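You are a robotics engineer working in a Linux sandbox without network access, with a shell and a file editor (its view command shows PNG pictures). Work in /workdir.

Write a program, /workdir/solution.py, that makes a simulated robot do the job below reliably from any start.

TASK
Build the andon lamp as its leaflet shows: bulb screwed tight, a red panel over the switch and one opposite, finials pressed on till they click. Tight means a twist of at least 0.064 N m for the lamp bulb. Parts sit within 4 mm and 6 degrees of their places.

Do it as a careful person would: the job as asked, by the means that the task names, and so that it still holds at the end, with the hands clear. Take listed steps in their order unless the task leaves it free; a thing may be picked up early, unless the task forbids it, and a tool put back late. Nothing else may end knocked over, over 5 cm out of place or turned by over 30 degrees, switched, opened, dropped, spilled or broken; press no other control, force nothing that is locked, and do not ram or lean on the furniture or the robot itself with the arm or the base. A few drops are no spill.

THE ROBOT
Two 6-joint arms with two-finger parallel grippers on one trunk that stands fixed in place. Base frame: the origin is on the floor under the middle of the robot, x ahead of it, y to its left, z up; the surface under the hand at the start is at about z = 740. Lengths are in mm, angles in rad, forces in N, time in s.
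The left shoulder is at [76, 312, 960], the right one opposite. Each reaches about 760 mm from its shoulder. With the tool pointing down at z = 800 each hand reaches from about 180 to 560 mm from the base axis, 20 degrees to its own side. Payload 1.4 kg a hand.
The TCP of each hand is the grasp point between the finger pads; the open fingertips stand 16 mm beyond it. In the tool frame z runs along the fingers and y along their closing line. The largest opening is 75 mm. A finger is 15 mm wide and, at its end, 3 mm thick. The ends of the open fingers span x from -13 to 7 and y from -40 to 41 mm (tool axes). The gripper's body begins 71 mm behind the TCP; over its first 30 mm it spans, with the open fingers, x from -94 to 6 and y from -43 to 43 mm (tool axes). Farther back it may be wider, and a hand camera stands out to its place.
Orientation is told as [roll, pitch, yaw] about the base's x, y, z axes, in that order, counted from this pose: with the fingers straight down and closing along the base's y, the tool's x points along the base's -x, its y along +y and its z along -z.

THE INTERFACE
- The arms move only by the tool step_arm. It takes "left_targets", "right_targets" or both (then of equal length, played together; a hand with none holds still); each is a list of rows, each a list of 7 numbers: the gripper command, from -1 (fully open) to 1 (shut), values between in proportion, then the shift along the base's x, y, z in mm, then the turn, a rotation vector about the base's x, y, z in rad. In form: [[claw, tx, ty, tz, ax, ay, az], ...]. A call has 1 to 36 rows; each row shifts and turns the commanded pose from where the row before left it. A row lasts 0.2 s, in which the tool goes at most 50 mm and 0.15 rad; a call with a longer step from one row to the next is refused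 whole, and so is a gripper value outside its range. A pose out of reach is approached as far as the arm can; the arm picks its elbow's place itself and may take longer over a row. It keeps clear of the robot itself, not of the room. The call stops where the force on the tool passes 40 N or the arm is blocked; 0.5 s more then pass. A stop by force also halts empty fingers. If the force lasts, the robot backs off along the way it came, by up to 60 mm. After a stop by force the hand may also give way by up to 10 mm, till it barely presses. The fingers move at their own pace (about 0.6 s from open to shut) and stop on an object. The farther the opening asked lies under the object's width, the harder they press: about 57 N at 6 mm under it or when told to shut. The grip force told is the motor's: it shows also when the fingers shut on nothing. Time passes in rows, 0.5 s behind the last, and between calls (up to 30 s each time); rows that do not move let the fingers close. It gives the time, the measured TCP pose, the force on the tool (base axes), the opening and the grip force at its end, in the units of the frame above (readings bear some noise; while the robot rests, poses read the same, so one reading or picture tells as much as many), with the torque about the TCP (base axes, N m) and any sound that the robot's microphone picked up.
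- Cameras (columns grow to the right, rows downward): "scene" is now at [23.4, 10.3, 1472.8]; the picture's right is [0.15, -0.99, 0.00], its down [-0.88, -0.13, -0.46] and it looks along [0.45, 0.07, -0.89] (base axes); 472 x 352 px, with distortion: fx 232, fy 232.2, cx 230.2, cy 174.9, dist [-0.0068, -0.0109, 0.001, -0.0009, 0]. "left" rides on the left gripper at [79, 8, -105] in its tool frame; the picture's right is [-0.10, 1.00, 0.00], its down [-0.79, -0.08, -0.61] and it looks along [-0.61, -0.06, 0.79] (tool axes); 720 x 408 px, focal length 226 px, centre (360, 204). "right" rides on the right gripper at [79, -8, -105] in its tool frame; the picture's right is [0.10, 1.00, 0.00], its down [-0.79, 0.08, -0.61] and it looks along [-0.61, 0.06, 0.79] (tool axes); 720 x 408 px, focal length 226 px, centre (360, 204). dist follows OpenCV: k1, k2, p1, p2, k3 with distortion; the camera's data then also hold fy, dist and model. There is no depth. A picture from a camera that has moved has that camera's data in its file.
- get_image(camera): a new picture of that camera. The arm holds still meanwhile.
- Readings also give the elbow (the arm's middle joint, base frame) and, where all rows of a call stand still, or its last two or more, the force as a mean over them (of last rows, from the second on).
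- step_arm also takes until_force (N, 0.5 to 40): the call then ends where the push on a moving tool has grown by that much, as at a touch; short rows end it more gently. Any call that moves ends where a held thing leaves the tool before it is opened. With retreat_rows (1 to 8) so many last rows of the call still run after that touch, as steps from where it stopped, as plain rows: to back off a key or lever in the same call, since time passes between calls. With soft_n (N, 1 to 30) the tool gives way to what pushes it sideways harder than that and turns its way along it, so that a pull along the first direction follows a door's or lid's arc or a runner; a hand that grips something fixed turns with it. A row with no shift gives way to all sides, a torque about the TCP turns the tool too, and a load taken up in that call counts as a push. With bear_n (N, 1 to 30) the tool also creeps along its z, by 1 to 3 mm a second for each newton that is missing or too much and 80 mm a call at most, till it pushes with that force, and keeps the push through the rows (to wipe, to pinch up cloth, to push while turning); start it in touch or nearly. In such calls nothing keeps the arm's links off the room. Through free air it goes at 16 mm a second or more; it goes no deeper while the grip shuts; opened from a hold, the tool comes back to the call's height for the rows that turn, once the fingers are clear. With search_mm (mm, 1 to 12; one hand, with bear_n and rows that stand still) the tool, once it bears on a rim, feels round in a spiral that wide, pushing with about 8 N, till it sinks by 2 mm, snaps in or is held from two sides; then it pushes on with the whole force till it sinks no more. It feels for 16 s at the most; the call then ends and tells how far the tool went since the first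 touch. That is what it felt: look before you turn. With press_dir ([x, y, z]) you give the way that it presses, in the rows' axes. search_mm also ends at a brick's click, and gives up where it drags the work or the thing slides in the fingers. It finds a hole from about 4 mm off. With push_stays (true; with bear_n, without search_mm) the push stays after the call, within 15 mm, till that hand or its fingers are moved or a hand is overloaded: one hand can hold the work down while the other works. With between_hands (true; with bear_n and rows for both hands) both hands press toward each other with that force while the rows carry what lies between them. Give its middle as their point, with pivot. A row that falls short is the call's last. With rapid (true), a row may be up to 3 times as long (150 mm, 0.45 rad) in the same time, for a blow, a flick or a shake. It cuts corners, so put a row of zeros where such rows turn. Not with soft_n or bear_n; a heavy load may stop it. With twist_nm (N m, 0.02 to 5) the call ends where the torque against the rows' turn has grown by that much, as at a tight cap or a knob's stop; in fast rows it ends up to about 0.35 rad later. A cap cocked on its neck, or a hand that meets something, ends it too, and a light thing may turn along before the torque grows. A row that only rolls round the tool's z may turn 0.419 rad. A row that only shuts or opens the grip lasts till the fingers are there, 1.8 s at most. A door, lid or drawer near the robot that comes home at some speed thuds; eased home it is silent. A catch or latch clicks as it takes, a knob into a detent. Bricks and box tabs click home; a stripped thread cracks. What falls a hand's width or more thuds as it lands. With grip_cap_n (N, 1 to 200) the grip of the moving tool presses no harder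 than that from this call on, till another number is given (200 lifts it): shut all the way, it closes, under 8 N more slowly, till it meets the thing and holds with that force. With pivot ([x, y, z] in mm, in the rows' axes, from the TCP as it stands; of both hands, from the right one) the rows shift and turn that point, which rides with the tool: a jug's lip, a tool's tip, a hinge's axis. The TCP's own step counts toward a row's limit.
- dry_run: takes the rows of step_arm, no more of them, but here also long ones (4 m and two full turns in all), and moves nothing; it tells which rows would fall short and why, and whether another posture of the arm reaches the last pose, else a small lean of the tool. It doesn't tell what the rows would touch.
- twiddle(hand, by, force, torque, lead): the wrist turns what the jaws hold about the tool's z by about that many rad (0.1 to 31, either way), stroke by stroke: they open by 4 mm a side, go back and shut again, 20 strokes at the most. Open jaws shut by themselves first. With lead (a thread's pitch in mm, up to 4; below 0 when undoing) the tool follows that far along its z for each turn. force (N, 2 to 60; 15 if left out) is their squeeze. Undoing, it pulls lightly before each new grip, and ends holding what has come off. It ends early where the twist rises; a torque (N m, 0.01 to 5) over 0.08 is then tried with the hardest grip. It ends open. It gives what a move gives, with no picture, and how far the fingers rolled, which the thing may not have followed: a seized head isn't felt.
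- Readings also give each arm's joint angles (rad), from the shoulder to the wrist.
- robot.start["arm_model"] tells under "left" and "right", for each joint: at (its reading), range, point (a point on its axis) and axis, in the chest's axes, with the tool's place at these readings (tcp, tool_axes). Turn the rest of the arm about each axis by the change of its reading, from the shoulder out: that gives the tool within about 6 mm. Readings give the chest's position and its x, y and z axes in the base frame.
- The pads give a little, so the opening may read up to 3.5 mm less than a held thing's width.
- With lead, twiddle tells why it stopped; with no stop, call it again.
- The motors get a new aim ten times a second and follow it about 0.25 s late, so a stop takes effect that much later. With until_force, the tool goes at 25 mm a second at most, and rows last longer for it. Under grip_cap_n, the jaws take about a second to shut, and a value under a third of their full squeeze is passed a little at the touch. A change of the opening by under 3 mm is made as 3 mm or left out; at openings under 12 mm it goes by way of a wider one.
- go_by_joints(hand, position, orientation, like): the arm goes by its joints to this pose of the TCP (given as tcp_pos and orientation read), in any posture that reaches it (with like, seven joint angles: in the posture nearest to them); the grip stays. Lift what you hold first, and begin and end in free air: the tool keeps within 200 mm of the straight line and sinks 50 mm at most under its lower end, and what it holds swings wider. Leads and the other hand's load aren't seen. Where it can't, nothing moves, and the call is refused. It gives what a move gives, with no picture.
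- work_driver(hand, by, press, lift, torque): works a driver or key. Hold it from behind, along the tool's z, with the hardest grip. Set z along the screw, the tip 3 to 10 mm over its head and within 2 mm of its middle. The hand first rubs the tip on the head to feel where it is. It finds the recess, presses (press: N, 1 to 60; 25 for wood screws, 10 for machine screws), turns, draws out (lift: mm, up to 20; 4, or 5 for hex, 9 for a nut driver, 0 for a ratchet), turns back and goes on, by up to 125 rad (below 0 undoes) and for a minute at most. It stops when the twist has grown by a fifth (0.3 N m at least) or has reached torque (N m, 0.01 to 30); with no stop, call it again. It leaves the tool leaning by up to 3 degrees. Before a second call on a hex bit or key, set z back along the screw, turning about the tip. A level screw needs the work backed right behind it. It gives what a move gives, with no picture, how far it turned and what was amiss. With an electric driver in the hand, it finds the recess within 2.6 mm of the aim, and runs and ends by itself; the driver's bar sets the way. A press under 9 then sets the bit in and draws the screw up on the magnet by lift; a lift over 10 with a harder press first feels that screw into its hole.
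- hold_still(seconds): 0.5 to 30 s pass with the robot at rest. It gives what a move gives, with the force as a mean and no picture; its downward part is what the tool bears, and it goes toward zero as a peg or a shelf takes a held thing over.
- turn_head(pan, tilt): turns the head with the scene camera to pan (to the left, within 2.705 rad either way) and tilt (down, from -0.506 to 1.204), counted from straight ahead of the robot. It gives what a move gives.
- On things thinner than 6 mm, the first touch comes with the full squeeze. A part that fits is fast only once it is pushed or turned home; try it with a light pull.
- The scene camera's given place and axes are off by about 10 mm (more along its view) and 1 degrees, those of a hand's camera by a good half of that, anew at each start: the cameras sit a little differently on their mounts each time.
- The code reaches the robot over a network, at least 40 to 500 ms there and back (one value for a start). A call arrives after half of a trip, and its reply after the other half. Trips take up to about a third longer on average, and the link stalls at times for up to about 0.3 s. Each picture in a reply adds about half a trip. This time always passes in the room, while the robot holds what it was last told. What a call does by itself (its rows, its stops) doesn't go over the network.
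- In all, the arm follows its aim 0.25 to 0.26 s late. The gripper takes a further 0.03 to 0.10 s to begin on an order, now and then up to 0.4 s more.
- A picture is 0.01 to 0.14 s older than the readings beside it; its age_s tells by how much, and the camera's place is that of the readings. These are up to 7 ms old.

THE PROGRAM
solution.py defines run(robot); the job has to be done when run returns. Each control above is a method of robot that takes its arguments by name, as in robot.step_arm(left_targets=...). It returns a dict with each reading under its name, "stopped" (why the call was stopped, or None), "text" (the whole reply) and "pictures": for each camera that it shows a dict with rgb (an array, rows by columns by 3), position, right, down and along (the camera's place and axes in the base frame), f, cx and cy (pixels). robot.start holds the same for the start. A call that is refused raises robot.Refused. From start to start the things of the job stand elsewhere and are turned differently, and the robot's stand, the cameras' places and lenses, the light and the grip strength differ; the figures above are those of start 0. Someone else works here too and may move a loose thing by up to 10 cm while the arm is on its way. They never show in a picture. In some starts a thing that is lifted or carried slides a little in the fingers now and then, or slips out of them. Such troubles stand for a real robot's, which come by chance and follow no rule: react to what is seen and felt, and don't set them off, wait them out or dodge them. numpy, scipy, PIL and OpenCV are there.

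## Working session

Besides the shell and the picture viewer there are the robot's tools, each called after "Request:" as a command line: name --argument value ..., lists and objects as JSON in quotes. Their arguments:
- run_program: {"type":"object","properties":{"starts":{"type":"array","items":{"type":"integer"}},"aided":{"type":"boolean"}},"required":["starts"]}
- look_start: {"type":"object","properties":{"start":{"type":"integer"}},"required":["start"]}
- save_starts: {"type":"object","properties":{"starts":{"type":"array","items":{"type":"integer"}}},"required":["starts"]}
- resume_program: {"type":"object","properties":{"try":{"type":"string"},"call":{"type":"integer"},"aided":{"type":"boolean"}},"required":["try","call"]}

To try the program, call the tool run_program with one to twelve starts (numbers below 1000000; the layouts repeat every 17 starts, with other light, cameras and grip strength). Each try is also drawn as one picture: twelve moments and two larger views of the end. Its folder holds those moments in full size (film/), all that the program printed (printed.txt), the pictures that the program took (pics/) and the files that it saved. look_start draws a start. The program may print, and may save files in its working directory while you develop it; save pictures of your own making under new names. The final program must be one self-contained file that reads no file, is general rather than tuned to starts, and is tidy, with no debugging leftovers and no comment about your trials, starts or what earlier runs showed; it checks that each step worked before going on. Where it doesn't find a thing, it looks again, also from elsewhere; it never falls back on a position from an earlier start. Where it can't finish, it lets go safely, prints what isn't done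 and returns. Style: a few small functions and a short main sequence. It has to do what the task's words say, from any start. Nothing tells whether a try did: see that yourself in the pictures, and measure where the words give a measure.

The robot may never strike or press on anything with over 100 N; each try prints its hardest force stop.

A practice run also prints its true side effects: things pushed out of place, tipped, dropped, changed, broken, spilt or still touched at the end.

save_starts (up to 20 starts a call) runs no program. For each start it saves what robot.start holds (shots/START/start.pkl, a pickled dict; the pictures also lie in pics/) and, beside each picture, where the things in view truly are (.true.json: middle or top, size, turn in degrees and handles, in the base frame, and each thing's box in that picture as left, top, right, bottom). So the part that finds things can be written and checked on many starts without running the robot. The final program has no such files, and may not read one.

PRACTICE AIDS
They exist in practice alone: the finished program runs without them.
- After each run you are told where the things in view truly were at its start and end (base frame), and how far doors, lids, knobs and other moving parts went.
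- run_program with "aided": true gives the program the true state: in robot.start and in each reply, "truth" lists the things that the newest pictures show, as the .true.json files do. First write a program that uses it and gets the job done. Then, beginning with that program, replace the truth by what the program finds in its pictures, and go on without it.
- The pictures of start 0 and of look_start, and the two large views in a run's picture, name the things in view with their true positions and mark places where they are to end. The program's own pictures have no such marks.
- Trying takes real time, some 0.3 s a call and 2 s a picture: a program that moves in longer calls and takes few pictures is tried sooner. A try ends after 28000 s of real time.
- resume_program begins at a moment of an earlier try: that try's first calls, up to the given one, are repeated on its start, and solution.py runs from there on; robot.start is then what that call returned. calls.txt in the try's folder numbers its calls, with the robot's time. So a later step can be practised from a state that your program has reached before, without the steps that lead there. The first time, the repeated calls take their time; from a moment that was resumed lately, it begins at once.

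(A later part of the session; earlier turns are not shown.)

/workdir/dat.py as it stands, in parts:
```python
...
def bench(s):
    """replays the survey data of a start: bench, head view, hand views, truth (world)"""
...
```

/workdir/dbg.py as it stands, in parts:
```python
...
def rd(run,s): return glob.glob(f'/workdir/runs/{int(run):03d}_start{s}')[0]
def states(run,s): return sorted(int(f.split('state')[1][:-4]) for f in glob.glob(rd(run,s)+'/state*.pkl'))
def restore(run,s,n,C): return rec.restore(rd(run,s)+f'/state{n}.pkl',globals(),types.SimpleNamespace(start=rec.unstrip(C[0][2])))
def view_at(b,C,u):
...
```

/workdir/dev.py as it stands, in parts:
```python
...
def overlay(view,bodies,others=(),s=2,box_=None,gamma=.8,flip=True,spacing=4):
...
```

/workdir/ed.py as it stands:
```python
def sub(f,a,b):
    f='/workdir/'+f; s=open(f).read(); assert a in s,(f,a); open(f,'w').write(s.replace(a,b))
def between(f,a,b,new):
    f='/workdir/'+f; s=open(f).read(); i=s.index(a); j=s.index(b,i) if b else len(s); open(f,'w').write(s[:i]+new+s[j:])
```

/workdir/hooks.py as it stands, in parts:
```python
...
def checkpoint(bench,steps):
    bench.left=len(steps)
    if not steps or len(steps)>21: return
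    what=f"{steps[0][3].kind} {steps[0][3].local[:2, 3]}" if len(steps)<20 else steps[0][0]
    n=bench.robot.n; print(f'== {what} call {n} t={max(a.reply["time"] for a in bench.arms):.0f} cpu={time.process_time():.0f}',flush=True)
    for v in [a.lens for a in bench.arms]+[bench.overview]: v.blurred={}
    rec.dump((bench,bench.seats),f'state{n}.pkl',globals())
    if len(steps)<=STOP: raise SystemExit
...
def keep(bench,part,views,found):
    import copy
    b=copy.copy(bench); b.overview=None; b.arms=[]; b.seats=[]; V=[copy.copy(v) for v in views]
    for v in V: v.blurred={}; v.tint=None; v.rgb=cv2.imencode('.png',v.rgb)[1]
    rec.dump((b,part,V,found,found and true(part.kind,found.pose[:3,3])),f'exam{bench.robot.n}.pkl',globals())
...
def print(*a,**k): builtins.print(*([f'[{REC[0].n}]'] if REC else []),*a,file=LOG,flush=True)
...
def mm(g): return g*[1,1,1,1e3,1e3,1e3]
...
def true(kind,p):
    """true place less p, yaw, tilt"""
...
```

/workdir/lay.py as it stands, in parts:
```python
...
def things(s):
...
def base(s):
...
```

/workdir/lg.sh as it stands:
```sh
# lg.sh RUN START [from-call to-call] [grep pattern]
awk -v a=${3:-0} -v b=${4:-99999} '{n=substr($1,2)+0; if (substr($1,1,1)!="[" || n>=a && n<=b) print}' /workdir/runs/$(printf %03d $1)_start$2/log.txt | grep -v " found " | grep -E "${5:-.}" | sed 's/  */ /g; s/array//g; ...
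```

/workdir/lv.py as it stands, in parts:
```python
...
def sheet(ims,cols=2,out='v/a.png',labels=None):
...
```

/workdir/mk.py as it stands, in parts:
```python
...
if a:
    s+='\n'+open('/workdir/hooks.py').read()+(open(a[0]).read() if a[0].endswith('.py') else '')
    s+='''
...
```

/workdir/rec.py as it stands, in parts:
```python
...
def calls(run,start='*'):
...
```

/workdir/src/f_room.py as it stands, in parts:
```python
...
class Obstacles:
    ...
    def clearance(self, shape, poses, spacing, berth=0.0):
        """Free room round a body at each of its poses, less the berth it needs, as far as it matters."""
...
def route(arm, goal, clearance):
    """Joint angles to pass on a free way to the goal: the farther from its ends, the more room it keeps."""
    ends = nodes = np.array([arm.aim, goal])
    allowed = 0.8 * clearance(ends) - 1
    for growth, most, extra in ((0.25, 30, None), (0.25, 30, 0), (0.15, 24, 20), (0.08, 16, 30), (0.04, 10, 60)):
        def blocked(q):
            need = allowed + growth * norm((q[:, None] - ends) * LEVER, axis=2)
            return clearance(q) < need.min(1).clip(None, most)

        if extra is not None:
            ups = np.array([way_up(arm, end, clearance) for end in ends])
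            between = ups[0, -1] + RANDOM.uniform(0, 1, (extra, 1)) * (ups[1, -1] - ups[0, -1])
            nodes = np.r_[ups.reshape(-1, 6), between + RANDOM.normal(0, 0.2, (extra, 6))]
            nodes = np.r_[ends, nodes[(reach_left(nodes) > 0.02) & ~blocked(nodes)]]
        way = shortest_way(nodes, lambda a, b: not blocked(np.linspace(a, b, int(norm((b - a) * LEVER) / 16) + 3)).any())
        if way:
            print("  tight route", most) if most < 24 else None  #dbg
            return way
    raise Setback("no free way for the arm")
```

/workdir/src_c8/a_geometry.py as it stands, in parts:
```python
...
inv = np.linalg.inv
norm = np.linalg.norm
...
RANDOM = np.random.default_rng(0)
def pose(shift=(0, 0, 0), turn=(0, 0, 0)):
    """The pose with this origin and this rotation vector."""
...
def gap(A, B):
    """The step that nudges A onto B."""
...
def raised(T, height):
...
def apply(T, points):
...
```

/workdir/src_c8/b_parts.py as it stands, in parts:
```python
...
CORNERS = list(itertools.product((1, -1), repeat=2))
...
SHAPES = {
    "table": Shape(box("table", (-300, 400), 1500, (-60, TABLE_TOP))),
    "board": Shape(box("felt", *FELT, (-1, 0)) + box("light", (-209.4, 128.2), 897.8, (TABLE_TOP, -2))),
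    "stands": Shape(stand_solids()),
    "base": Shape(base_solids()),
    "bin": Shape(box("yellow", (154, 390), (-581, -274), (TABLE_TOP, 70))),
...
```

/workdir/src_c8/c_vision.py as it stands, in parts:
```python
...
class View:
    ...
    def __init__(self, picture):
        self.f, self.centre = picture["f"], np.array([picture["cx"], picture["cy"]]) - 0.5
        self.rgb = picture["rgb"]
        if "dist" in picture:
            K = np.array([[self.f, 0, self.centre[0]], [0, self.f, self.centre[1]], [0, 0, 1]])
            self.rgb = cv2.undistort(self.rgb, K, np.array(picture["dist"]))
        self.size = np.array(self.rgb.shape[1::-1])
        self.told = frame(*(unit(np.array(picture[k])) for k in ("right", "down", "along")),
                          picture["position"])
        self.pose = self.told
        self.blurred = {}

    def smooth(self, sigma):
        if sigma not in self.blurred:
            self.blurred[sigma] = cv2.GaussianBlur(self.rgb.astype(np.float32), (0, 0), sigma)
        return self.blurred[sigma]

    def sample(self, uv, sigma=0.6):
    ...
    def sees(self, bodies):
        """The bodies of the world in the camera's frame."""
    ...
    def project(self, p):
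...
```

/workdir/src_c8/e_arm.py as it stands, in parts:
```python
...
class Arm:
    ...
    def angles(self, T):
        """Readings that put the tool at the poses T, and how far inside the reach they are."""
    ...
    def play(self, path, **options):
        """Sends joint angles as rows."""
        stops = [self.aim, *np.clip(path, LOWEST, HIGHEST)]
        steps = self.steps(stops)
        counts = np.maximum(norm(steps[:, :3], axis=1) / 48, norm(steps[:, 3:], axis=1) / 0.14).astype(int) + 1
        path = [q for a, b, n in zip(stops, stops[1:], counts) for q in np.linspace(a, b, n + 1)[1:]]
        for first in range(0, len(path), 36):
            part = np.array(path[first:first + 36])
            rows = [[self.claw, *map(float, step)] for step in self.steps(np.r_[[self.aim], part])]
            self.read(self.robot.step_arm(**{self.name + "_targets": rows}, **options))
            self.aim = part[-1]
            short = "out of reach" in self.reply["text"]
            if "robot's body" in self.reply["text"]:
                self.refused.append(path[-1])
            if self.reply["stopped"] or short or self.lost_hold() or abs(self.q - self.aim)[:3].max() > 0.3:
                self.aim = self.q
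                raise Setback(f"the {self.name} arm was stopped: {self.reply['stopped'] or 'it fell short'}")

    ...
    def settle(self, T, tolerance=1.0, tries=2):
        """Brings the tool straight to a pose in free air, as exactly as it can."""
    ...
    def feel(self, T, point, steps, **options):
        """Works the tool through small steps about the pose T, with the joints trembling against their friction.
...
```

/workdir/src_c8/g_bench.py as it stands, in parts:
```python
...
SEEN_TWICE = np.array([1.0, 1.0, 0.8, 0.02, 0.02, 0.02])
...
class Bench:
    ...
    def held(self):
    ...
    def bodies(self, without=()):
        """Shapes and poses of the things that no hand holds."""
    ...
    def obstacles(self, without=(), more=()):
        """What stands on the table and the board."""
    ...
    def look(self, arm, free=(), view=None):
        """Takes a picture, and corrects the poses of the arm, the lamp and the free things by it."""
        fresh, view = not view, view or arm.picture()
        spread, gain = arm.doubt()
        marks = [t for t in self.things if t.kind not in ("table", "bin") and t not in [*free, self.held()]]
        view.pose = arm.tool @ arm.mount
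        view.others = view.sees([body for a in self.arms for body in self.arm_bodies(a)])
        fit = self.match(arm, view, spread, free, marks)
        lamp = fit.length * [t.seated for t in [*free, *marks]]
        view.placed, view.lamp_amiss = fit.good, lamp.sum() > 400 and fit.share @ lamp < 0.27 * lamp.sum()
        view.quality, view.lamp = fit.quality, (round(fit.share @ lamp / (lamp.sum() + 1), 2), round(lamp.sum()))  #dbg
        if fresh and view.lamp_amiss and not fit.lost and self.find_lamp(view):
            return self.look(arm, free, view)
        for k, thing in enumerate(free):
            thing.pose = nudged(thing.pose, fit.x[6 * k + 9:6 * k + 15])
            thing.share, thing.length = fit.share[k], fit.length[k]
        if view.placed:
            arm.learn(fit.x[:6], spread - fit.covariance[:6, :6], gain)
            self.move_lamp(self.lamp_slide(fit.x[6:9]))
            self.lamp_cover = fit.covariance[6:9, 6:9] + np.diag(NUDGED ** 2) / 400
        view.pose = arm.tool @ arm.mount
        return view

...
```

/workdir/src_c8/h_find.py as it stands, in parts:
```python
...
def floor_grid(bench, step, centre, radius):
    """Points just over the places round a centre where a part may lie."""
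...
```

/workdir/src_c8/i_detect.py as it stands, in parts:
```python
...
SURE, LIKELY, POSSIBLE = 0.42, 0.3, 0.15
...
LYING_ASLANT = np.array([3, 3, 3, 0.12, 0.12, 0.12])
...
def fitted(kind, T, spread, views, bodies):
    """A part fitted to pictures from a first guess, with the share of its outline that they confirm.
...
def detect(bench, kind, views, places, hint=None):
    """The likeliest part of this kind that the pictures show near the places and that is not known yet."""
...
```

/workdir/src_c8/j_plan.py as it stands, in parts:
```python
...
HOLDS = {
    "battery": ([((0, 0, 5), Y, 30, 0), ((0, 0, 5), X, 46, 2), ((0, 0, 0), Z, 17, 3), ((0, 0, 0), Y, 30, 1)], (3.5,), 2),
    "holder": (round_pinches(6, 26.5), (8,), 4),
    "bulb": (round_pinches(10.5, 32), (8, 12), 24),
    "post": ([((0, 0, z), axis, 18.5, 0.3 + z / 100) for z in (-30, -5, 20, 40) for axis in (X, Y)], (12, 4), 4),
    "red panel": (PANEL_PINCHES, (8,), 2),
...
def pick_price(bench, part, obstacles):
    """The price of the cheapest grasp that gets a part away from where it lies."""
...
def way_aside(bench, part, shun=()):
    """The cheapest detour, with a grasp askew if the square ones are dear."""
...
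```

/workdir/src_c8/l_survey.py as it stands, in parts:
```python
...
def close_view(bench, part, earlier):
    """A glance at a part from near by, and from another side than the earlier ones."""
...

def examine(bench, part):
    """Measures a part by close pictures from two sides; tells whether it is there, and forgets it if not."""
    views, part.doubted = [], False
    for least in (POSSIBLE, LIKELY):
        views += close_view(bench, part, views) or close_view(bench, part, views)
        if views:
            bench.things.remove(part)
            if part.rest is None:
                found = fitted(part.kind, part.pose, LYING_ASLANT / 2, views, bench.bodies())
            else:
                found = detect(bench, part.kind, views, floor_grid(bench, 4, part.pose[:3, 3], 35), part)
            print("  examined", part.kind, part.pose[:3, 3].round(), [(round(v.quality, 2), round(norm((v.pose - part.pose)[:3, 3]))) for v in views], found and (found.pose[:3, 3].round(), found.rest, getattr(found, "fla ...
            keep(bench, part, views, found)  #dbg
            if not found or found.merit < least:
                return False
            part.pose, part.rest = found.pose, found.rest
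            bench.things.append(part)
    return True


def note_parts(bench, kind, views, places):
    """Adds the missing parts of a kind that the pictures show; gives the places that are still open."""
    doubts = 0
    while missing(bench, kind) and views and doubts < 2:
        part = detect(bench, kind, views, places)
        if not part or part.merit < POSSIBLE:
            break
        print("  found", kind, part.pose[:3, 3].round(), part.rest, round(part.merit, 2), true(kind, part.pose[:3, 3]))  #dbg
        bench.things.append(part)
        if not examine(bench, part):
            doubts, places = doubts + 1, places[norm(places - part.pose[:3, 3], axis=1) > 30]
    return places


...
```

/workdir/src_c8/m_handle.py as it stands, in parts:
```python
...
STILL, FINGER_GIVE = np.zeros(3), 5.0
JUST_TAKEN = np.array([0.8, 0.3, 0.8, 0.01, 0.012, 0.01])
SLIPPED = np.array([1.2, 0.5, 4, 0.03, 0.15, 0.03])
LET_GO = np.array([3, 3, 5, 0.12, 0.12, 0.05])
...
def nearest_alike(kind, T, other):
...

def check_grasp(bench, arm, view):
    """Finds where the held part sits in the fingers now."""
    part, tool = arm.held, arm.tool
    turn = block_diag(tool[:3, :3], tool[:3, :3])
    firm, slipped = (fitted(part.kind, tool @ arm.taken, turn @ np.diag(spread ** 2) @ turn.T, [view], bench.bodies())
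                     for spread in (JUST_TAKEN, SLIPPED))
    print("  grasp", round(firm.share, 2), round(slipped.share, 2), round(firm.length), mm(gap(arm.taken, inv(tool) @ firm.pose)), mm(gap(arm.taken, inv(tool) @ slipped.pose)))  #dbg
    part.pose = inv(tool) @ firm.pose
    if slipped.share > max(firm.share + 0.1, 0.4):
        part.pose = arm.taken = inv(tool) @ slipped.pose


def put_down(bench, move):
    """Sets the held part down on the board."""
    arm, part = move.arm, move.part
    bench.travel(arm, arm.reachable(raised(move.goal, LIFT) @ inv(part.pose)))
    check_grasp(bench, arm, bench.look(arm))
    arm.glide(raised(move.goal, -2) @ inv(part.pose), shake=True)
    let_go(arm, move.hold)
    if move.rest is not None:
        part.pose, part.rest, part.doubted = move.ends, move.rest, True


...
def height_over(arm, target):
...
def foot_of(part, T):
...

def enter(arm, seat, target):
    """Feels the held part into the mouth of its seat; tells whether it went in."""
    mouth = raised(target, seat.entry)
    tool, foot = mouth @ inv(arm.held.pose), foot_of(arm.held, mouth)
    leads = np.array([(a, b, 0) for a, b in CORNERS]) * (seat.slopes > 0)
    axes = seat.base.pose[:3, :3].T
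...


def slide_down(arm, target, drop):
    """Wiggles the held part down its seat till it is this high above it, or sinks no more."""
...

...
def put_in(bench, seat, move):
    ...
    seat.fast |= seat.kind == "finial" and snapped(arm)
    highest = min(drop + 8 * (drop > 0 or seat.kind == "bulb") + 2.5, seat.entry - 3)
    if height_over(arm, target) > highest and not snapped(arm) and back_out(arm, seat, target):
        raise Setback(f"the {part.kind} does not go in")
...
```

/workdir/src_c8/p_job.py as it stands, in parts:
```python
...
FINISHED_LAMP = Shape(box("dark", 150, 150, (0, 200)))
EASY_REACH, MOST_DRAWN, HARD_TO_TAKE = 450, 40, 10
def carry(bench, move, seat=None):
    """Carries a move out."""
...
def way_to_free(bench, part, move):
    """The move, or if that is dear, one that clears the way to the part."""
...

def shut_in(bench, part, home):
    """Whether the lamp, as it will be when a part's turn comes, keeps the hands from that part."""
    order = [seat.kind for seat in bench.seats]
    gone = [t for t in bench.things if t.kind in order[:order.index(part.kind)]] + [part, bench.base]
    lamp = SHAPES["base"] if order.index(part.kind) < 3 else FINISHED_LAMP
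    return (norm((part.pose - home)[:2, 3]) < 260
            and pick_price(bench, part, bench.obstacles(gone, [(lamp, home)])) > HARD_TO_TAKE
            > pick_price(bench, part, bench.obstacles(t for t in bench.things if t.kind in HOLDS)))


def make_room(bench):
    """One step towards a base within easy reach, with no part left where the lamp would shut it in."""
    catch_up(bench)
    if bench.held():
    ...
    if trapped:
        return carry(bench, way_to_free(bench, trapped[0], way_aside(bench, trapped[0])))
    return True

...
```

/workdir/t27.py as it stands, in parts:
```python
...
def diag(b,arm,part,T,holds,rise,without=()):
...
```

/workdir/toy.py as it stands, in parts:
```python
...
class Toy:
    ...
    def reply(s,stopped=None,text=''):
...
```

```bash
cd /workdir && python - <<'E'
from ed import *
# memory
sub('src/c_vision.py','''        self.pose = self.told
        self.blurred = {}

    def smooth(self, sigma):
        if sigma not in self.blurred:
            self.blurred[sigma] = cv2.GaussianBlur(self.rgb.astype(np.float32), (0, 0), sigma)
        return self.blurred[sigma]
''','''        self.pose = self.told

    @functools.lru_cache(18)
    def smooth(self, sigma):
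        return cv2.GaussianBlur(self.rgb.astype(np.float32), (0, 0), sigma)
''')
sub('hooks.py',"    for v in [a.lens for a in bench.arms]+[bench.overview]: v.blurred={}\n","")
sub('hooks.py',"v.blurred={}; v.tint=None","v.tint=None")
# route
sub('src/f_room.py',"    allowed = 0.8 * clearance(ends) - 1\n","    allowed = np.minimum(0.8 * clearance(ends), clearance(ends)) - 1\n")
sub('src/e_arm.py','''            if "robot's body" in self.reply["text"]:
''','''            if "robot's body" in self.reply["text"] or "leant on" in self.reply["text"]:
''')
# lamp alarm
sub('src/g_bench.py','''        view.placed, view.lamp_amiss = fit.good, lamp.sum() > 400 and fit.share @ lamp < 0.27 * lamp.sum()
''','''        lamp_share = fit.share @ lamp / lamp.sum() if lamp.sum() > 400 else 1
        view.placed, view.lamp_amiss = fit.good, lamp_share < 0.15
''')
sub('src/g_bench.py',"        if fresh and view.lamp_amiss and not fit.lost","        if fresh and lamp_share < 0.27 and not fit.lost")
# examine
between('src/l_survey.py','def examine(','def note_parts(','''def examine(bench, part):
    """Measures a part by close pictures from new sides till two fits agree; forgets it if it is not there."""
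    views, part.doubted = [], False
    for least in (POSSIBLE, 0.2, 0.24, 0.24):
        views += close_view(bench, part, views) or close_view(bench, part, views)
        if views:
            bench.things.remove(part)
            if part.rest is None:
                found = fitted(part.kind, part.pose, LYING_ASLANT / 2, views[-3:], bench.bodies())
            else:
                found = detect(bench, part.kind, views, floor_grid(bench, 4, part.pose[:3, 3], 35), part)
            print("  examined", part.kind, part.pose[:3, 3].round(), [(round(v.quality, 2), round(norm((v.pose - part.pose)[:3, 3]))) for v in views], found and (found.pose[:3, 3].round(), found.rest, getattr(found, "flat", 0), round(np.degrees(np.arccos(found.pose[2, 2].clip(-1, 1)))), round(found.share, 2), round(found.merit, 2), true(part.kind, found.pose[:3, 3])))  #dbg
            keep(bench, part, views, found)  #dbg
            if not found or found.merit < least:
                return False
            change = gap(nearest_alike(part.kind, part.pose, found.pose), found.pose)
            part.pose, part.rest = found.pose, found.rest
            bench.things.append(part)
            if len(views) > 1 and found.merit > LIKELY and norm(change[:3]) < 3 and norm(change[3:]) < 0.25:
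                break
    return True


''')
# grasp check
sub('src/m_handle.py',"SLIPPED = np.array([1.2, 0.5, 4, 0.03, 0.15, 0.03])","SLIPPED = np.array([2, 0.5, 3, 0.02, 0.12, 0.02])")
between('src/m_handle.py','def check_grasp(','def put_down(','''def check_grasp(bench, arm, view):
    """Finds where the held part sits in the fingers now; a panel shows only its edge, which tells no slip."""
    part, tool = arm.held, arm.tool
    turn = block_diag(tool[:3, :3], tool[:3, :3])
    firm, slipped = (fitted(part.kind, raised(tool @ arm.taken, -sunk), turn @ np.diag(spread ** 2) @ turn.T,
                            [view], bench.bodies()) for sunk, spread in ((0, JUST_TAKEN), (3, SLIPPED)))
    print("  grasp", round(firm.share, 2), round(slipped.share, 2), round(firm.length), mm(gap(arm.taken, inv(tool) @ firm.pose)), mm(gap(arm.taken, inv(tool) @ slipped.pose)))  #dbg
    part.pose = inv(tool) @ firm.pose
    if slipped.share > max(firm.share + 0.1, 0.4) and "panel" not in part.kind:
        part.pose = arm.taken = inv(tool) @ slipped.pose


''')
between('src/m_handle.py','def enter(','def slide_down(','''def way_in(arm, seat, mouth):
    """The corner with which the held part leads into the mouth of its seat, and the turn that dips that corner."""
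    tool, foot = mouth @ inv(arm.held.pose), foot_of(arm.held, mouth)
    leads = np.array([(a, b, 0) for a, b in CORNERS]) * (seat.slopes > 0)
    axes = seat.base.pose[:3, :3].T
    leans = np.cross(Z, (leads * seat.slopes) @ axes)
    reach = arm.angles(np.array([pose(foot, lean) @ pose(-foot) @ tool for lean in leans]))[1]
    pick = (reach.clip(None, 0.08) + RANDOM.uniform(0, 0.04, 4)).argmax()
    return leads[pick] @ axes, leans[pick]


def touch_down(arm, rim):
    """Sets the held part on the rim of its seat, and takes its height in the fingers from that touch."""
    part = arm.held
    arm.feel(rim @ inv(part.pose), foot_of(part, rim),
             [(0, 9 * Z, STILL, STILL), (6, -2 * Z, STILL, STILL), (5, -2 * Z, STILL, -3 * Z), (3, -2 * Z, STILL, -3 * Z)])
    print("  touch", mm(gap(rim, arm.tool @ part.pose)), arm.force)  #dbg
    slip = inv(arm.tool) @ raised(arm.tool, -height_over(arm, rim))
    part.pose, arm.taken = slip @ part.pose, slip @ part.pose if height_over(arm, rim) > 3 else arm.taken


def enter(arm, seat, target):
    """Feels the held part into the mouth of its seat; tells whether it went in."""
    mouth = raised(target, seat.entry)
    foot, (lead, lean) = foot_of(arm.held, mouth), way_in(arm, seat, mouth)
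    back = -lead * (3.8 if seat.kind == "post" else 2 if seat.posts else 2.6)
    rim = pose(foot + back, lean) @ pose(-foot) @ mouth
    arm.settle(raised(rim, 9) @ inv(arm.held.pose), 1.5)
    print("  near", mm(gap(raised(rim, 9), arm.tool @ arm.held.pose)), lead)  #dbg
    if seat.posts:
        steps = [(0, back + 9 * Z, lean, STILL), (6, back - Z, lean, STILL), (5, 4 * lead - Z, lean, STILL),
                 (5, 4 * lead - 7 * Z, 0.3 * lean, STILL), (4, 2 * lead - 11 * Z, STILL, -Z),
                 (6, -min(15, seat.entry + 3) * Z, STILL, -Z)]
    else:
        touch_down(arm, rim)
        steps = [(0, back - Z, lean, -3 * Z), (10, lead - Z, lean, lead - 3 * Z),
                 (6, -2 * Z, STILL, 0.5 * lead - 3 * Z), (8, -4 * Z, STILL, -3 * Z)]
    arm.feel(mouth @ inv(arm.held.pose), foot, steps)
    print("  in", mm(gap(mouth, arm.tool @ arm.held.pose)), arm.force, arm.torque * 100)  #dbg
    return height_over(arm, mouth) < -(min(7.5, seat.entry - 3) if seat.posts else 3.5)


''')
sub('src/m_handle.py','''    highest = min(drop + 8 * (drop > 0 or seat.kind == "bulb") + 2.5, seat.entry - 3)
''','''    highest = min(max(drop + 10, seat.entry / 2), seat.entry - 3)
''')
E
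grep -n "blurred" *.py | head; cat t26.py | head -60
```

```text
solution.py:250:        self.blurred = {}
solution.py:253:        if sigma not in self.blurred:
solution.py:254:            self.blurred[sigma] = cv2.GaussianBlur(self.rgb.astype(np.float32), (0, 0), sigma)
solution.py:255:        return self.blurred[sigma]
solution.py:438:        """Coarse alignment by sampling, from blurred to sharp."""
solution.py:2342:    for v in [a.lens for a in bench.arms]+[bench.overview]: v.blurred={}
solution.py:2349:    for v in V: v.blurred={}; v.tint=None; v.rgb=cv2.imencode('.png',v.rgb)[1]
t35.py:20:    for v in views+more: v.blurred={}; v.tint=v.depth=None
t45.py:27:                bb=copy.copy(b); bb.things=[copy.copy(t) for t in b.things]; bb.arms=[copy.copy(a) for a in b.arms]; v.blurred={}
"""planner-only run of the whole job, with the real flow"""
import builtins,t16
from t16 import *
G=fake.__globals__['Bench'].__init__.__globals__
def tl(T,h): return round(np.degrees(np.arccos(-(T@h['tool'])[2,2].clip(-1,1))))
def carry(b,m,seat=None):
    global o
    if m.cost==np.inf: o+=' --'; raise Setback('none')
    p=m.part; sk=m.hold['width']>m.hold['narrow']
    if m.cost>7 or m.rest is not None: o+=f" {p.kind[:3]}{'>%d'%m.rest if m.rest is not None else ':'}{m.arm.name[0]}{m.cost:.0f}({tl(p.pose,m.hold)},{tl(m.goal,m.hold)}{' sk'*int(sk)})"
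    if m.rest is not None: p.pose=m.ends; p.rest=m.rest
    else: p.pose=seat.pose; p.seated=True; p.rest=None; seat.part=p
def slide_base(b,goal):
    global o
    m=best_move(b,b.base,first_holds(b,b.base),goal[None],0); o+=f' base{goal[0,3]:.0f}:{m.cost:.0f}'; b.base.pose=goal
G.update(carry=carry,slide_base=slide_base,print=lambda *a:0)
for s in map(int,sys.argv[1:]):
    b=fake(s); b.robot.Refused=KeyError; o=''; t0=time.time()
    try: persist(make_room,b,tries=9)
    except DeadEnd: o+=' ROOM!'
    o+=' |'
    for seat in b.seats:
        if any(t.kind==seat.kind and not t.seated for t in b.things):
            try: persist(fill,b,seat,tries=4)
            except DeadEnd: o+=f' {seat.kind.upper()}!'; b.things.remove([t for t in b.things if t.kind==seat.kind and not t.seated][0])
    print(s,lay.base(s)[:2],'%.0fs'%(time.time()-t0),o,flush=True)
```

```bash
cd /workdir && python - <<'E'
from ed import *
sub('src/m_handle.py','''    slip = inv(arm.tool) @ raised(arm.tool, -height_over(arm, rim))
    part.pose, arm.taken = slip @ part.pose, slip @ part.pose if height_over(arm, rim) > 3 else arm.taken
''','''    slip = inv(arm.tool) @ raised(arm.tool, min(-height_over(arm, rim), 3))
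    part.pose, arm.taken = slip @ part.pose, slip @ arm.taken
''')
sub('src/m_handle.py','''    highest = min(max(drop + 10, seat.entry / 2), seat.entry - 3)
''','''    highest = min(drop + seat.entry / 2, seat.entry - 3)
''')
E
./ins.sh 23 'make' 'post 55' 68 70 71 72 73 74 75 76 77 78 79 | cut -c1-260 | grep -E "^[0-9]+ (batt|hold|bulb|make)" ; cat dbg.py; W=200 ./lg.sh 23 74 | grep -E "examined finial|no hand" | head -20
```

```text
68 make:
68 batt0,0: lt0 n0.3,-0.3 l+1+1 IN 0.8,0.1,-6
68 hold0,0: rt10 n-0.1,1.1 l-1+1 IN -0.7,0.4,-5 d2 d-0
68 bulb0,0: lt45 n0.8,0.5 l+1+1 IN -3.9,-0.3,-12 d2 d-1
70 make:
70 batt0,0: lt0 n0.2,0.4 l-1-1 IN -0.4,-0.8,-8
70 hold0,0: rt15 n0.9,-0.4 l-1-1 IN 0.1,0.1,-5 d2 d0
70 bulb0,0: rt75 n1.0,-1.0 l+1+1 IN -3.3,-0.4,-8 d5 d3
71 make:
71 batt0,0: rt15 n0.5,-0.5 l+1-1 IN -0.8,-0.7,-7
71 hold0,0: rt10 n-0.6,0.6 l-1-1 IN -1.0,0.0,-6
71 bulb0,0: rt55 n-0.1,0.0 l+1-1 IN -4.2,-1.7,-11 d1 d0
72 make:
72 batt0,0: lt10 n-0.9,-0.8 l+1+1 IN 0.1,-0.4,-8
72 hold0,0: lt0 n-1.7,-0.1 l+1+1 IN 1.0,-0.4,-5 d1 d0
72 bulb0,0: lt45 n-0.2,0.6 l+1-1 IN -2.2,-2.4,-12 d1 d-1
73 make:
73 batt0,0: rt0 n-0.6,-0.1 l+1-1 IN 0.3,-0.5,-7
73 hold0,0: rt10 n-0.3,-0.3 l+1+1 IN 1.0,-0.2,-5 d2 d-0
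73 bulb0,0: FAIL(no bulb is in sight) FAIL(no bulb is in sight) FAIL(no bulb is in sight) FAIL(no bulb is in sight) FAIL(no bulb is in sight) FAIL(the bulb is not where it was) rt60 n-0.2,0.9 l-1+1 IN 0.8,0.3,-1 FAIL rt60 n0.8,1.1 l-1-1 IN -5.0,-1.2,-11 d2 d1 
74 make: FAIL(the finial is not where it was)
74 batt0,0: lt0 n-0.4,-0.4 l-1+1 IN 0.1,-0.7,-6 d11 d9
74 hold0,0: rt5 n0.6,0.2 l+1+1 IN -0.8,-0.7,-5 d2 d0
74 bulb0,0: rt45 FAIL(the bulb is not where it was) rt55 n-1.2,-0.3 l+1+1 IN -3.7,1.0,-13
75 make:
75 batt0,0: rt0 n-0.6,-0.2 l+1+1 IN 0.3,0.4,-8
75 hold0,0: FAIL(no hand finds a way to do it) rt50 n-1.0,0.3 l+1+1 IN -0.5,-1.0,-5
75 bulb0,0: rt60 n0.5,-0.7 l-1-1 IN -6.2,-0.7,-11 d1 d1 d-0 FAIL(the bulb does not sit in its seat) rt0 n-0.5,-0.1 l-1+1 IN -0.8,-0.6,-8 d-0
76 make:
76 batt0,0: lt15 n0.8,-0.7 l-1+1 IN -0.2,-1.2,-5 d12 d10
76 hold0,0: lt0 n-1.1,-0.4 l-1-1 IN 2.0,-1.2,0 FAIL lt0 n-1.3,0.5 l-1+1 IN 0.1,0.3,-5 d1 d0
76 bulb0,0: rt50 FAIL(the bulb is not where it was) rt45 n-1.3,-0.8 l-1-1 IN -7.0,-3.9,-11 d2 d-0
77 make:
77 batt0,0: lt0 n-1.0,0.9 l+1-1 IN 0.2,-0.8,-8
77 hold0,0: rt25 n0.0,0.2 l+1-1 IN -0.4,-0.1,-6
77 bulb0,0: lt45 n0.4,-0.7 l-1+1 IN -2.1,-1.4,-11 d1 d-0
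78 make:
78 batt0,0: lt0 n0.8,0.6 l+1+1 IN 0.1,0.2,-7
78 hold0,0: lt30 n0.6,-0.5 l-1+1 IN -0.9,0.3,-6
78 bulb0,0: lt55 n-0.1,-0.3 l-1+1 IN -1.9,-1.5,-11 d2 d-1
79 make:
79 batt0,0: lt5 FAIL(the fingers do not get round the battery) rt15 n1.0,1.5 l-1+1 IN -1.1,-0.8,-7
79 hold0,0: rt15 n0.1,0.6 l+1+1 IN -0.3,-1.8,-4 d2 d1 d1
79 bulb0,0: rt50 FAIL(the bulb is not where it was) rt55 n-1.2,-1.6 l-1+1 IN -3.9,0.5,-12 d1 d0
from dat import *
def rd(run,s): return glob.glob(f'/workdir/runs/{int(run):03d}_start{s}')[0]
def states(run,s): return sorted(int(f.split('state')[1][:-4]) for f in glob.glob(rd(run,s)+'/state*.pkl'))
def restore(run,s,n,C): return rec.restore(rd(run,s)+f'/state{n}.pkl',globals(),types.SimpleNamespace(start=rec.unstrip(C[0][2])))
def view_at(b,C,u):
    for a in b.arms: a.read([c[2] for c in C[:u] if 'left_tcp_pos' in c[2]][-1])
    cam=C[u][1]['camera']; return b.arms[cam=='right'],View(rec.unstrip(C[u][2])['pictures'][cam])
def survey_views(run,s):
    C=rec.calls(run,s); n=states(run,s)[0]; b,_=restore(run,s,n,C); b.found=b.loose(); b.things=[t for t in b.things if t not in b.found]; V=[]
    for u in range(6,n+1):
        if C[u][0]=='get_image' and C[u][1]['camera']!='scene':
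            a,v=view_at(b,C,u); b.look(a,view=v); v.n=u
            if v.placed: V.append(study(b,v))
    return b,V
def pics(run,s,ns,cols=2,scale=1,box=None):
    C=rec.calls(run,s); ims=[]
    for n in ns:
        while C[n][0]!='get_image': n+=1
        im=list(rec.unstrip(C[n][2])['pictures'].values())[0]['rgb']; im=np.ascontiguousarray(im[::-1,::-1] if im.shape[1]>700 else im)
        ims.append(zoom(im,box or (0,0,9999,9999),scale,.8))
    sheet(ims,cols,labels=ns)
def crop(v,p,r,s=200):
    c=apply(inv(v.pose),np.array(p,float)); uv=v.project(c); r=r*v.f/max(c[2],1)
    return cv2.warpAffine(v.rgb,np.array([[-2*r/s,0,uv[0]+r],[0,-2*r/s,uv[1]+r]]),(s,s),flags=cv2.INTER_CUBIC|cv2.WARP_INVERSE_MAP) if c[2]>20 and v.holds(uv) else None
[55] examined finial [-78 -168 9] [(np.float64(0.43), 157)] (([-78., -168., 9]), 0, True, 0, np.float64(0.84), np.float64(0.54), (([-64.5, 105.7, -0.1]), -25.0, 0))
[57] examined finial [-78 -168 9] [(np.float64(0.43), 158), (np.float64(0.67), 155)] (([-78., -168., 9]), 0, True, 0, np.float64(0.89), np.float64(0.59), (([-64.6, 105.7, -0.2]), -25.0, 0))
[59] examined finial [-143 -62 9] [(np.float64(0.56), 155)] (([-143., -61., 9]), 0, True, 0, np.float64(0.91), np.float64(0.58), (([0.1, -0.5, -0.1]), -25.0, 0))
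[61] examined finial [-143 -61 9] [(np.float64(0.56), 155), (np.float64(0.67), 162)] (([-143., -62., 9]), 0, True, 0, np.float64(0.92), np.float64(0.6), (([0.1, -0.4, -0]), -25.0, 0))
[63] examined finial [141 -65 -3] [(np.float64(0.6), 198)] (([141., -65., -3]), 1, True, 90, np.float64(0.65), np.float64(0.35), (([1.3, -0.5, 0.1]), -71.0, 104))
[65] examined finial [141 -65 -3] [(np.float64(0.6), 198), (np.float64(0.67), 208)] (([141., -65., -3]), 1, True, 90, np.float64(0.76), np.float64(0.48), (([1.5, -0.6, 0.1]), -71.0, 104))
[68] examined finial [121 -294 9] [(np.float64(0.71), 296)] (([116., -253., 15]), 1, False, 93, np.float64(0.34), np.float64(0.16), (([26.4, 187.1, -17.6]), -71.0, 104))
[70] examined finial [116 -253 15] [(np.float64(0.71), 279), (np.float64(0.7), 273)] (([130., -260., 5]), 0, True, 0, np.float64(0.31), np.float64(0.14), (([12 , 194.4, -7.7]), -71.0, 104))
[74] examined finial [121 -294 9] [(np.float64(0.7), 282)] (([105., -289., 16]), 0, False, 12, np.float64(0.6), np.float64(0.27), (([37.4, 222.6, -18.9]), -71.0, 104))
[77] examined finial [105 -289 16] [(np.float64(0.7), 264), (np.float64(0.71), 270)] (([120., -295., 9]), 0, True, 0, np.float64(0.8), np.float64(0.4), (([-263.4, 232.8, -0.2]), -25.0, 0))
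[82] examined finial [141 -66 -3] [(np.float64(0.63), 175)] (([135., -68., -4]), 0, False, 39, np.float64(0.88), np.float64(0.32), (([7 , 2 , 1.1]), -71.0, 104))
[86] examined finial [135 -68 -4] [(np.float64(0.63), 171), (np.float64(0.57), 218)] (([136., -68., -5]), 0, False, 40, np.float64(0.65), np.float64(0.32), (([6.1, 1.5, 1.9]), -71.0, 104))
[598] setback: no hand finds a way to do it
[601] examined finial [136 -68 -5] [(np.float64(0.62), 232)] (([136., -66., -4]), 0, False, 40, np.float64(0.63), np.float64(0.35), (([4.6, -0.4, 1.1]), -78.0, 90))
[603] examined finial [136 -66 -4] [(np.float64(0.62), 232), (np.float64(0.62), 226)] (([139., -66., -3]), 1, True, 90, np.float64(0.76), np.float64(0.44), (([1.6, 0.2, 0.2]), -78.0, 90))
[603] setback: no hand finds a way to do it
[605] examined finial [139 -66 -3] [(np.float64(0.59), 256)] (([139., -66., -3]), 1, True, 90, np.float64(0.96), np.float64(0.61), (([1.7, 0.1, 0.1]), -78.0, 90))
[607] examined finial [139 -66 -3] [(np.float64(0.59), 256), (np.float64(0.64), 235)] (([139., -67., -3]), 1, True, 90, np.float64(0.94), np.float64(0.59), (([1.7, 0.6, 0.2]), -78.0, 90))
[607] setback: no hand finds a way to do it
[609] examined finial [139 -67 -3] [(np.float64(0.69), 285)] (([140., -66., -3]), 1, True, 90, np.float64(0.96), np.float64(0.6), (([1.3, 0.5, 0.1]), -78.0, 90))
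```

```bash
cd /workdir && python - <<'E'
from ed import *
between('src/p_job.py','def shut_in(','def make_room(','''def shut_in(bench, part, home):
    """Whether the lamp, as it will be when a part's turn comes, keeps the hands from that part."""
    if norm((part.pose - home)[:2, 3]) > 260 or part.balks > 4:
        return False
    order = [seat.kind for seat in bench.seats]
    gone = [t for t in bench.things if t.kind in order[:order.index(part.kind)]] + [part, bench.base]
    lamp = SHAPES["base"] if order.index(part.kind) < 3 else FINISHED_LAMP
    price = pick_price(bench, part, bench.obstacles(gone, [(lamp, home)]))
    bare = bench.obstacles(thing for thing in bench.things if thing.kind in HOLDS)
    return price > HARD_TO_TAKE and price >= pick_price(bench, part, bare) + 2


''')
sub('src/p_job.py','''        return carry(bench, way_to_free(bench, trapped[0], way_aside(bench, trapped[0])))
''','''        part = trapped[0]
        move = way_to_free(bench, part, way_aside(bench, part))
        part.doubted, part.balks = move.cost == np.inf, part.balks + 1
        return carry(bench, move)
''')
E
cat t46.py; ls close | wc -l; sed -n 1,93p src/b_parts.py | grep -n -A4 -i "bulb"
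```

```text
"""close-view benchmark: t46.py [kinds] [half]"""
from cset import *
kinds=sys.argv[1].split(',') if len(sys.argv)>1 else None; R={}; t0=time.time(); last=None; ims=[];L=[]
for name,kind,P,T,b,v,old in cases(kinds):
    if not T or kind=='finial' or not v.holds(v.project(apply(inv(v.pose),T[0])),25): continue
    key=(name[:2],kind,tuple(T[0]//6),tuple(v.pose[:3,3]//25))
    if key==last: continue
    last=key; study(b,v); f=detect(b,kind,[v],floor_grid(b,4,T[0]+[5,-5,0],35)); e=norm(f.pose[:3,3]-T[0]) if f else 99
    tilt=np.degrees(np.arccos(f.pose[2,2].clip(-1,1))) if f else 0
    R.setdefault(kind,[]).append((name,e,f.share if f else 0,f.merit if f else 0,abs(min(tilt,180-tilt)-min(T[2],180-T[2]))))
    if f and (e>4 or R[kind][-1][4]>12 or f.share<.45):
        uv=(v.size-v.project(apply(inv(v.pose),T[0]))).astype(int); r=int(v.f/apply(inv(v.pose),T[0])[2]*(norm(SHAPES[kind].points,axis=1).max()+8))
        ims.append(cv2.resize(overlay(v,v.sees([(f.shape,f.pose)]),v.sees(b.bodies())+v.others,s=2,spacing=3,box_=(max(uv[0]-r,0),max(uv[1]-r,0),uv[0]+r,uv[1]+r)),(200,200))); L.append(f'{name} {e:.0f} {f.share:.2f}')
for kind,r in R.items():
    a=np.array([x[1:] for x in r]); print(kind,len(r),'err med %.1f share med %.2f min %.2f merit med %.2f min %.2f'%(np.median(a[:,0]),np.median(a[:,1]),a[:,1].min(),np.median(a[:,2]),a[:,2].min()),'BAD:',' '.join('%s(%.0f,%.2f,%.2f,t%.0f)'%x for x in r if x[1]>4 or x[4]>12))
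print('%.1f s each'%((time.time()-t0)/sum(map(len,R.values()))))
if ims: sheet(ims[:21],7,labels=L)
13
84:    "bulb": Shape(lathe("steel", [(10.4, -32), (14.4, -28), (14.4, -13.5)])
85-                  + lathe("glass", [(13.8, -13.5), (32, 0.6), (32, 19.8), (16, 31.6)])),
86-    "post": Shape(post_solids()),
87-    "red panel": Shape(box("light", 99, 4, 124) + box("red", 83, 4.04, 108)),
88-    "cream panel": Shape(box("light", 99, 4, 124) + box("cream", 83, 4.04, 108)),
```

```bash
cd /workdir && for s in 73 74 76 79; do W=160 ./lg.sh 23 $s | grep -B1 "bulb is not where"; done; cat t61.py; grep -n "def overlay" -A22 dev.py
```

```text
[390] seen 0.57 0.36 260 [-0 -0.8 -0.7 -6.7 -0 1.8]
[390] setback: the bulb is not where it was
[125] seen 0.55 0.26 225 [0.3 -0 0.2 0.8 0.2 -0.7]
[125] setback: the bulb is not where it was
[194] seen 0.65 0.32 129 [1.2 0.1 0.1 1.8 -0.3 -10.2]
[194] setback: the bulb is not where it was
[122] seen 0.62 0.31 130 [0.3 -0.4 -0 2 0.1 1.3]
[122] setback: the bulb is not where it was
from dbg import *
ims=[]; lab=[]
for arg in sys.argv[2:]:
    s,n=map(int,arg.split('/')); run=int(sys.argv[1]); C=rec.calls(run,s); st=max(k for k in states(run,s) if k<n); b,_=restore(run,s,st,C)
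    a,v=view_at(b,C,n); b.look(a,view=v); seated=[t for t in b.things if t.seated]
    ims.append(overlay(v,v.sees([(t.shape,t.pose) for t in seated]),v.sees(b.bodies(seated))+v.others,1.3,(110,0,610,408))); lab.append(f'{arg} {v.lamp[0]:.2f} {v.quality:.2f}')
sheet(ims,2,labels=lab)
5:def overlay(view,bodies,others=(),s=2,box_=None,gamma=.8,flip=True,spacing=4):
6-    im=cv2.resize((255*(view.rgb/255.)**gamma).astype(np.uint8),None,fx=s,fy=s,interpolation=cv2.INTER_CUBIC)
7-    o=Outline(view,list(bodies),list(others),spacing)
8-    if len(o):
9-        uv=o.pixels([T for _,T in bodies]); off,tr=o.measure(uv,2.)
10-        for p,f,t,w in zip(uv,off,tr,o.weight):
11-            c=(0,255,255) if (abs(f)<.8 and t>.3) else (255,0,255)
12-            q=(p+.5)*s-.5
13-            cv2.circle(im,(int(q[0]*16),int(q[1]*16)),int((16 if w>.5 else 8)*max(1,s/3)),c,-1,cv2.LINE_AA,4)
14-    if flip and view.size[0]>700: im=np.ascontiguousarray(im[::-1,::-1])
15-    if box_ is not None: im=im[int(box_[1]*s):int(box_[3]*s),int(box_[0]*s):int(box_[2]*s)]
16-    return im
17-def truth_pose(t): return pose(t['centre'],[0,0,np.radians(t['yaw'])])
```

```bash
cd /workdir && cat > t63.py <<'E'
from dbg import *
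ims=[]; lab=[]
for arg in sys.argv[3:]:
    s,n=map(int,arg.split('/')); run=int(sys.argv[1]); C=rec.calls(run,s); st=min(k for k in states(run,s) if k>n-1000); 
    ex=sorted((int(f.split('exam')[1][:-4]),f) for f in glob.glob(rd(run,s)+'/exam*.pkl'))
    b,_=restore(run,s,max(k for k in states(run,s) if k<n),C)
    nxt=[f for k,f in ex if k>n][1]; _,part,V,found,_=rec.restore(nxt,globals(),None)
    b.things=[t for t in b.things if t.kind!=sys.argv[2]]+[found]; found.cover=np.diag(SEEN_TWICE**2)
    a,v=view_at(b,C,n); b.look(a,[found],view=v)
    uv=(v.size-v.project(apply(inv(v.pose),found.pose[:3,3]))).astype(int); r=70
    box=(max(uv[0]-r,0),max(uv[1]-r,0),uv[0]+r,uv[1]+r)
    ims.append(cv2.resize(overlay(v,v.sees([(found.shape,found.pose)]),v.sees(b.bodies([found]))+v.others,3,box,spacing=3),(380,380))); lab.append(f'{arg} {found.share:.2f}')
sheet(ims,4,labels=lab)
E
OMP_NUM_THREADS=1 python t63.py 23 bulb 73/390 74/125 76/194 79/122
```

```text
(no output)
```

View /workdir/v/a.png

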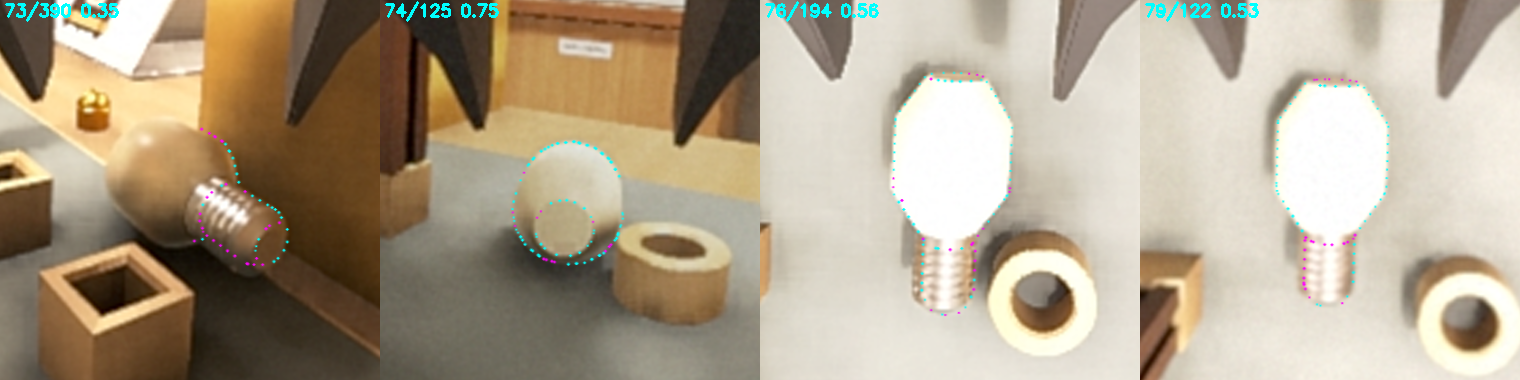

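```bash
cd /workdir && python mk.py - && (OMP_NUM_THREADS=1 timeout 560 python toy.py 13 2>&1 | tail -25 | cut -c1-200); sed -n 1,12p toy.py | cut -c1-160
```

```text
2420 lines
"""offline kinematic stand-in: python toy.py START [drop=N] [move=N]"""
import runpy,os,sys,types,pickle,json,time
os.chdir('/workdir'); import t16,lay; from dev import *
def render(cam,f,c,size,bodies):
    W,H=size; Zb=np.full((H,W),1e4,np.float32); im=np.zeros((H,W,3),np.float32)+COLOURS['room']; cols=np.array(list(COLOURS.values()),np.float32); up=inv(cam)[:
    light=unit(up+.35*inv(cam)[:3,0]+.2*inv(cam)[:3,1])
    for sh,T in bodies:
        T=inv(cam)@T
        for pl,co,m in zip(sh.planes_at(T).astype(np.float32),apply(T,sh.corners),sh.material):
            if (co[:,2]<1).all(): continue
            uv=c+f*co[:,:2]/np.maximum(co[:,2:],1); lo,hi=(uv.min(0),uv.max(0)+2) if (co[:,2]>1).all() else (np.zeros(2),np.array(size))
            x0,y0=np.clip(lo,0,size).astype(int); x1,y1=np.clip(hi,0,size).astype(int)
```

```bash
cd /workdir && tail -12 toy.py | cut -c1-220; ls -dt /workdir/toy* /tmp/toy* 2>/dev/null | head; f=$(ls -t $(find /workdir /tmp -name log.txt -mmin -15 2>/dev/null) | head -1); echo $f; grep -E "==|setback|Trace|Error" $f | cut -c1-150 | tail -30
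```

```text
                a.width=w
            if not a.held: worst=min(worst,arm_clearance(a,a.q[None],s.b.obstacles(),a.width+2)[0]) if len(rows)<8 or r is rows[-1] else worst
        if worst<-2.5: print('   TOY hand overlaps by %.1f'%worst)
        if a.held:
            s.since+=1
            if s.picks==s.opt.get('drop') and s.since==3: t=a.held; t.pose=pose([-120,-60*a.side,50])@pose(turn=[0,0,1]); a.held=None; a.width=0; s.rest(t); return s.reply('the thing left the tool')
            if a.held.kind=='finial' and getattr(a.held,'sat',0) and s.since==4: return {**s.reply(),'heard':'snap'}
        return s.reply()
if __name__=='__main__':
    n=int(sys.argv[1]); r=Toy(n,{a.split('=')[0]:int(a.split('=')[1]) for a in sys.argv[2:]}); d=f'/tmp/toy{n}'; os.makedirs(d,exist_ok=True); os.chdir(d)
    G=runpy.run_path('/workdir/solution.py'); G['STIFFNESS'][:]*=1e6; G['run'](r)
    print('TOY END',sum(any(t.kind==s.kind and norm((t.pose-r.b.base.pose@s.local)[:3,3])<8 for t in r.b.things) for s in r.seats),'of 19','t=%.0f'%r.t)
/tmp/toy13
/workdir/toy.py
/tmp/toy8
/tmp/toy3.txt
/tmp/toy3
/tmp/toy8.txt
/tmp/toy15
/tmp/toy0
/tmp/toy11
/tmp/toy13/log.txt
[10] == find the parts call 10 t=22 cpu=12
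[77] == make room call 77 t=202 cpu=173
[77] == battery [0. 0.] call 77 t=202 cpu=176
[93] == holder [0. 0.] call 93 t=244 cpu=184
[109] == bulb [0. 0.] call 109 t=289 cpu=197
[262] == post [55. 55.] call 262 t=697 cpu=438
[279] == post [ 55. -55.] call 279 t=746 cpu=448
[295] == post [-55.  55.] call 295 t=790 cpu=455
[312] == post [-55. -55.] call 312 t=838 cpu=463
[328] == red panel [55.  0.] call 328 t=885 cpu=469
[350] == red panel [-55.   0.] call 350 t=947 cpu=484
[369] == cream panel [ 0. 55.] call 369 t=998 cpu=493
[388] == cream panel [  0. -55.] call 388 t=1050 cpu=504
[411] == plain rail [ 0. 55.] call 411 t=1116 cpu=517
[427] == plain rail [  0. -55.] call 427 t=1156 cpu=524
[443] == lipped rail [55.  0.] call 443 t=1198 cpu=532
[458] == lipped rail [-55.   0.] call 458 t=1238 cpu=541
[473] == finial [55. 55.] call 473 t=1280 cpu=550
```

```bash
cd /workdir && rm -rf src_c9 && cp -r src src_c9 && free -m && du -sh runs && df -h /workdir | tail -1
```

```text
               total        used        free      shared  buff/cache   available
Mem:            3984         351        3319          13         544        3633
Swap:              0           0           0
8.3G	runs
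/dev/vda        252G   11G   71G  14% /
```

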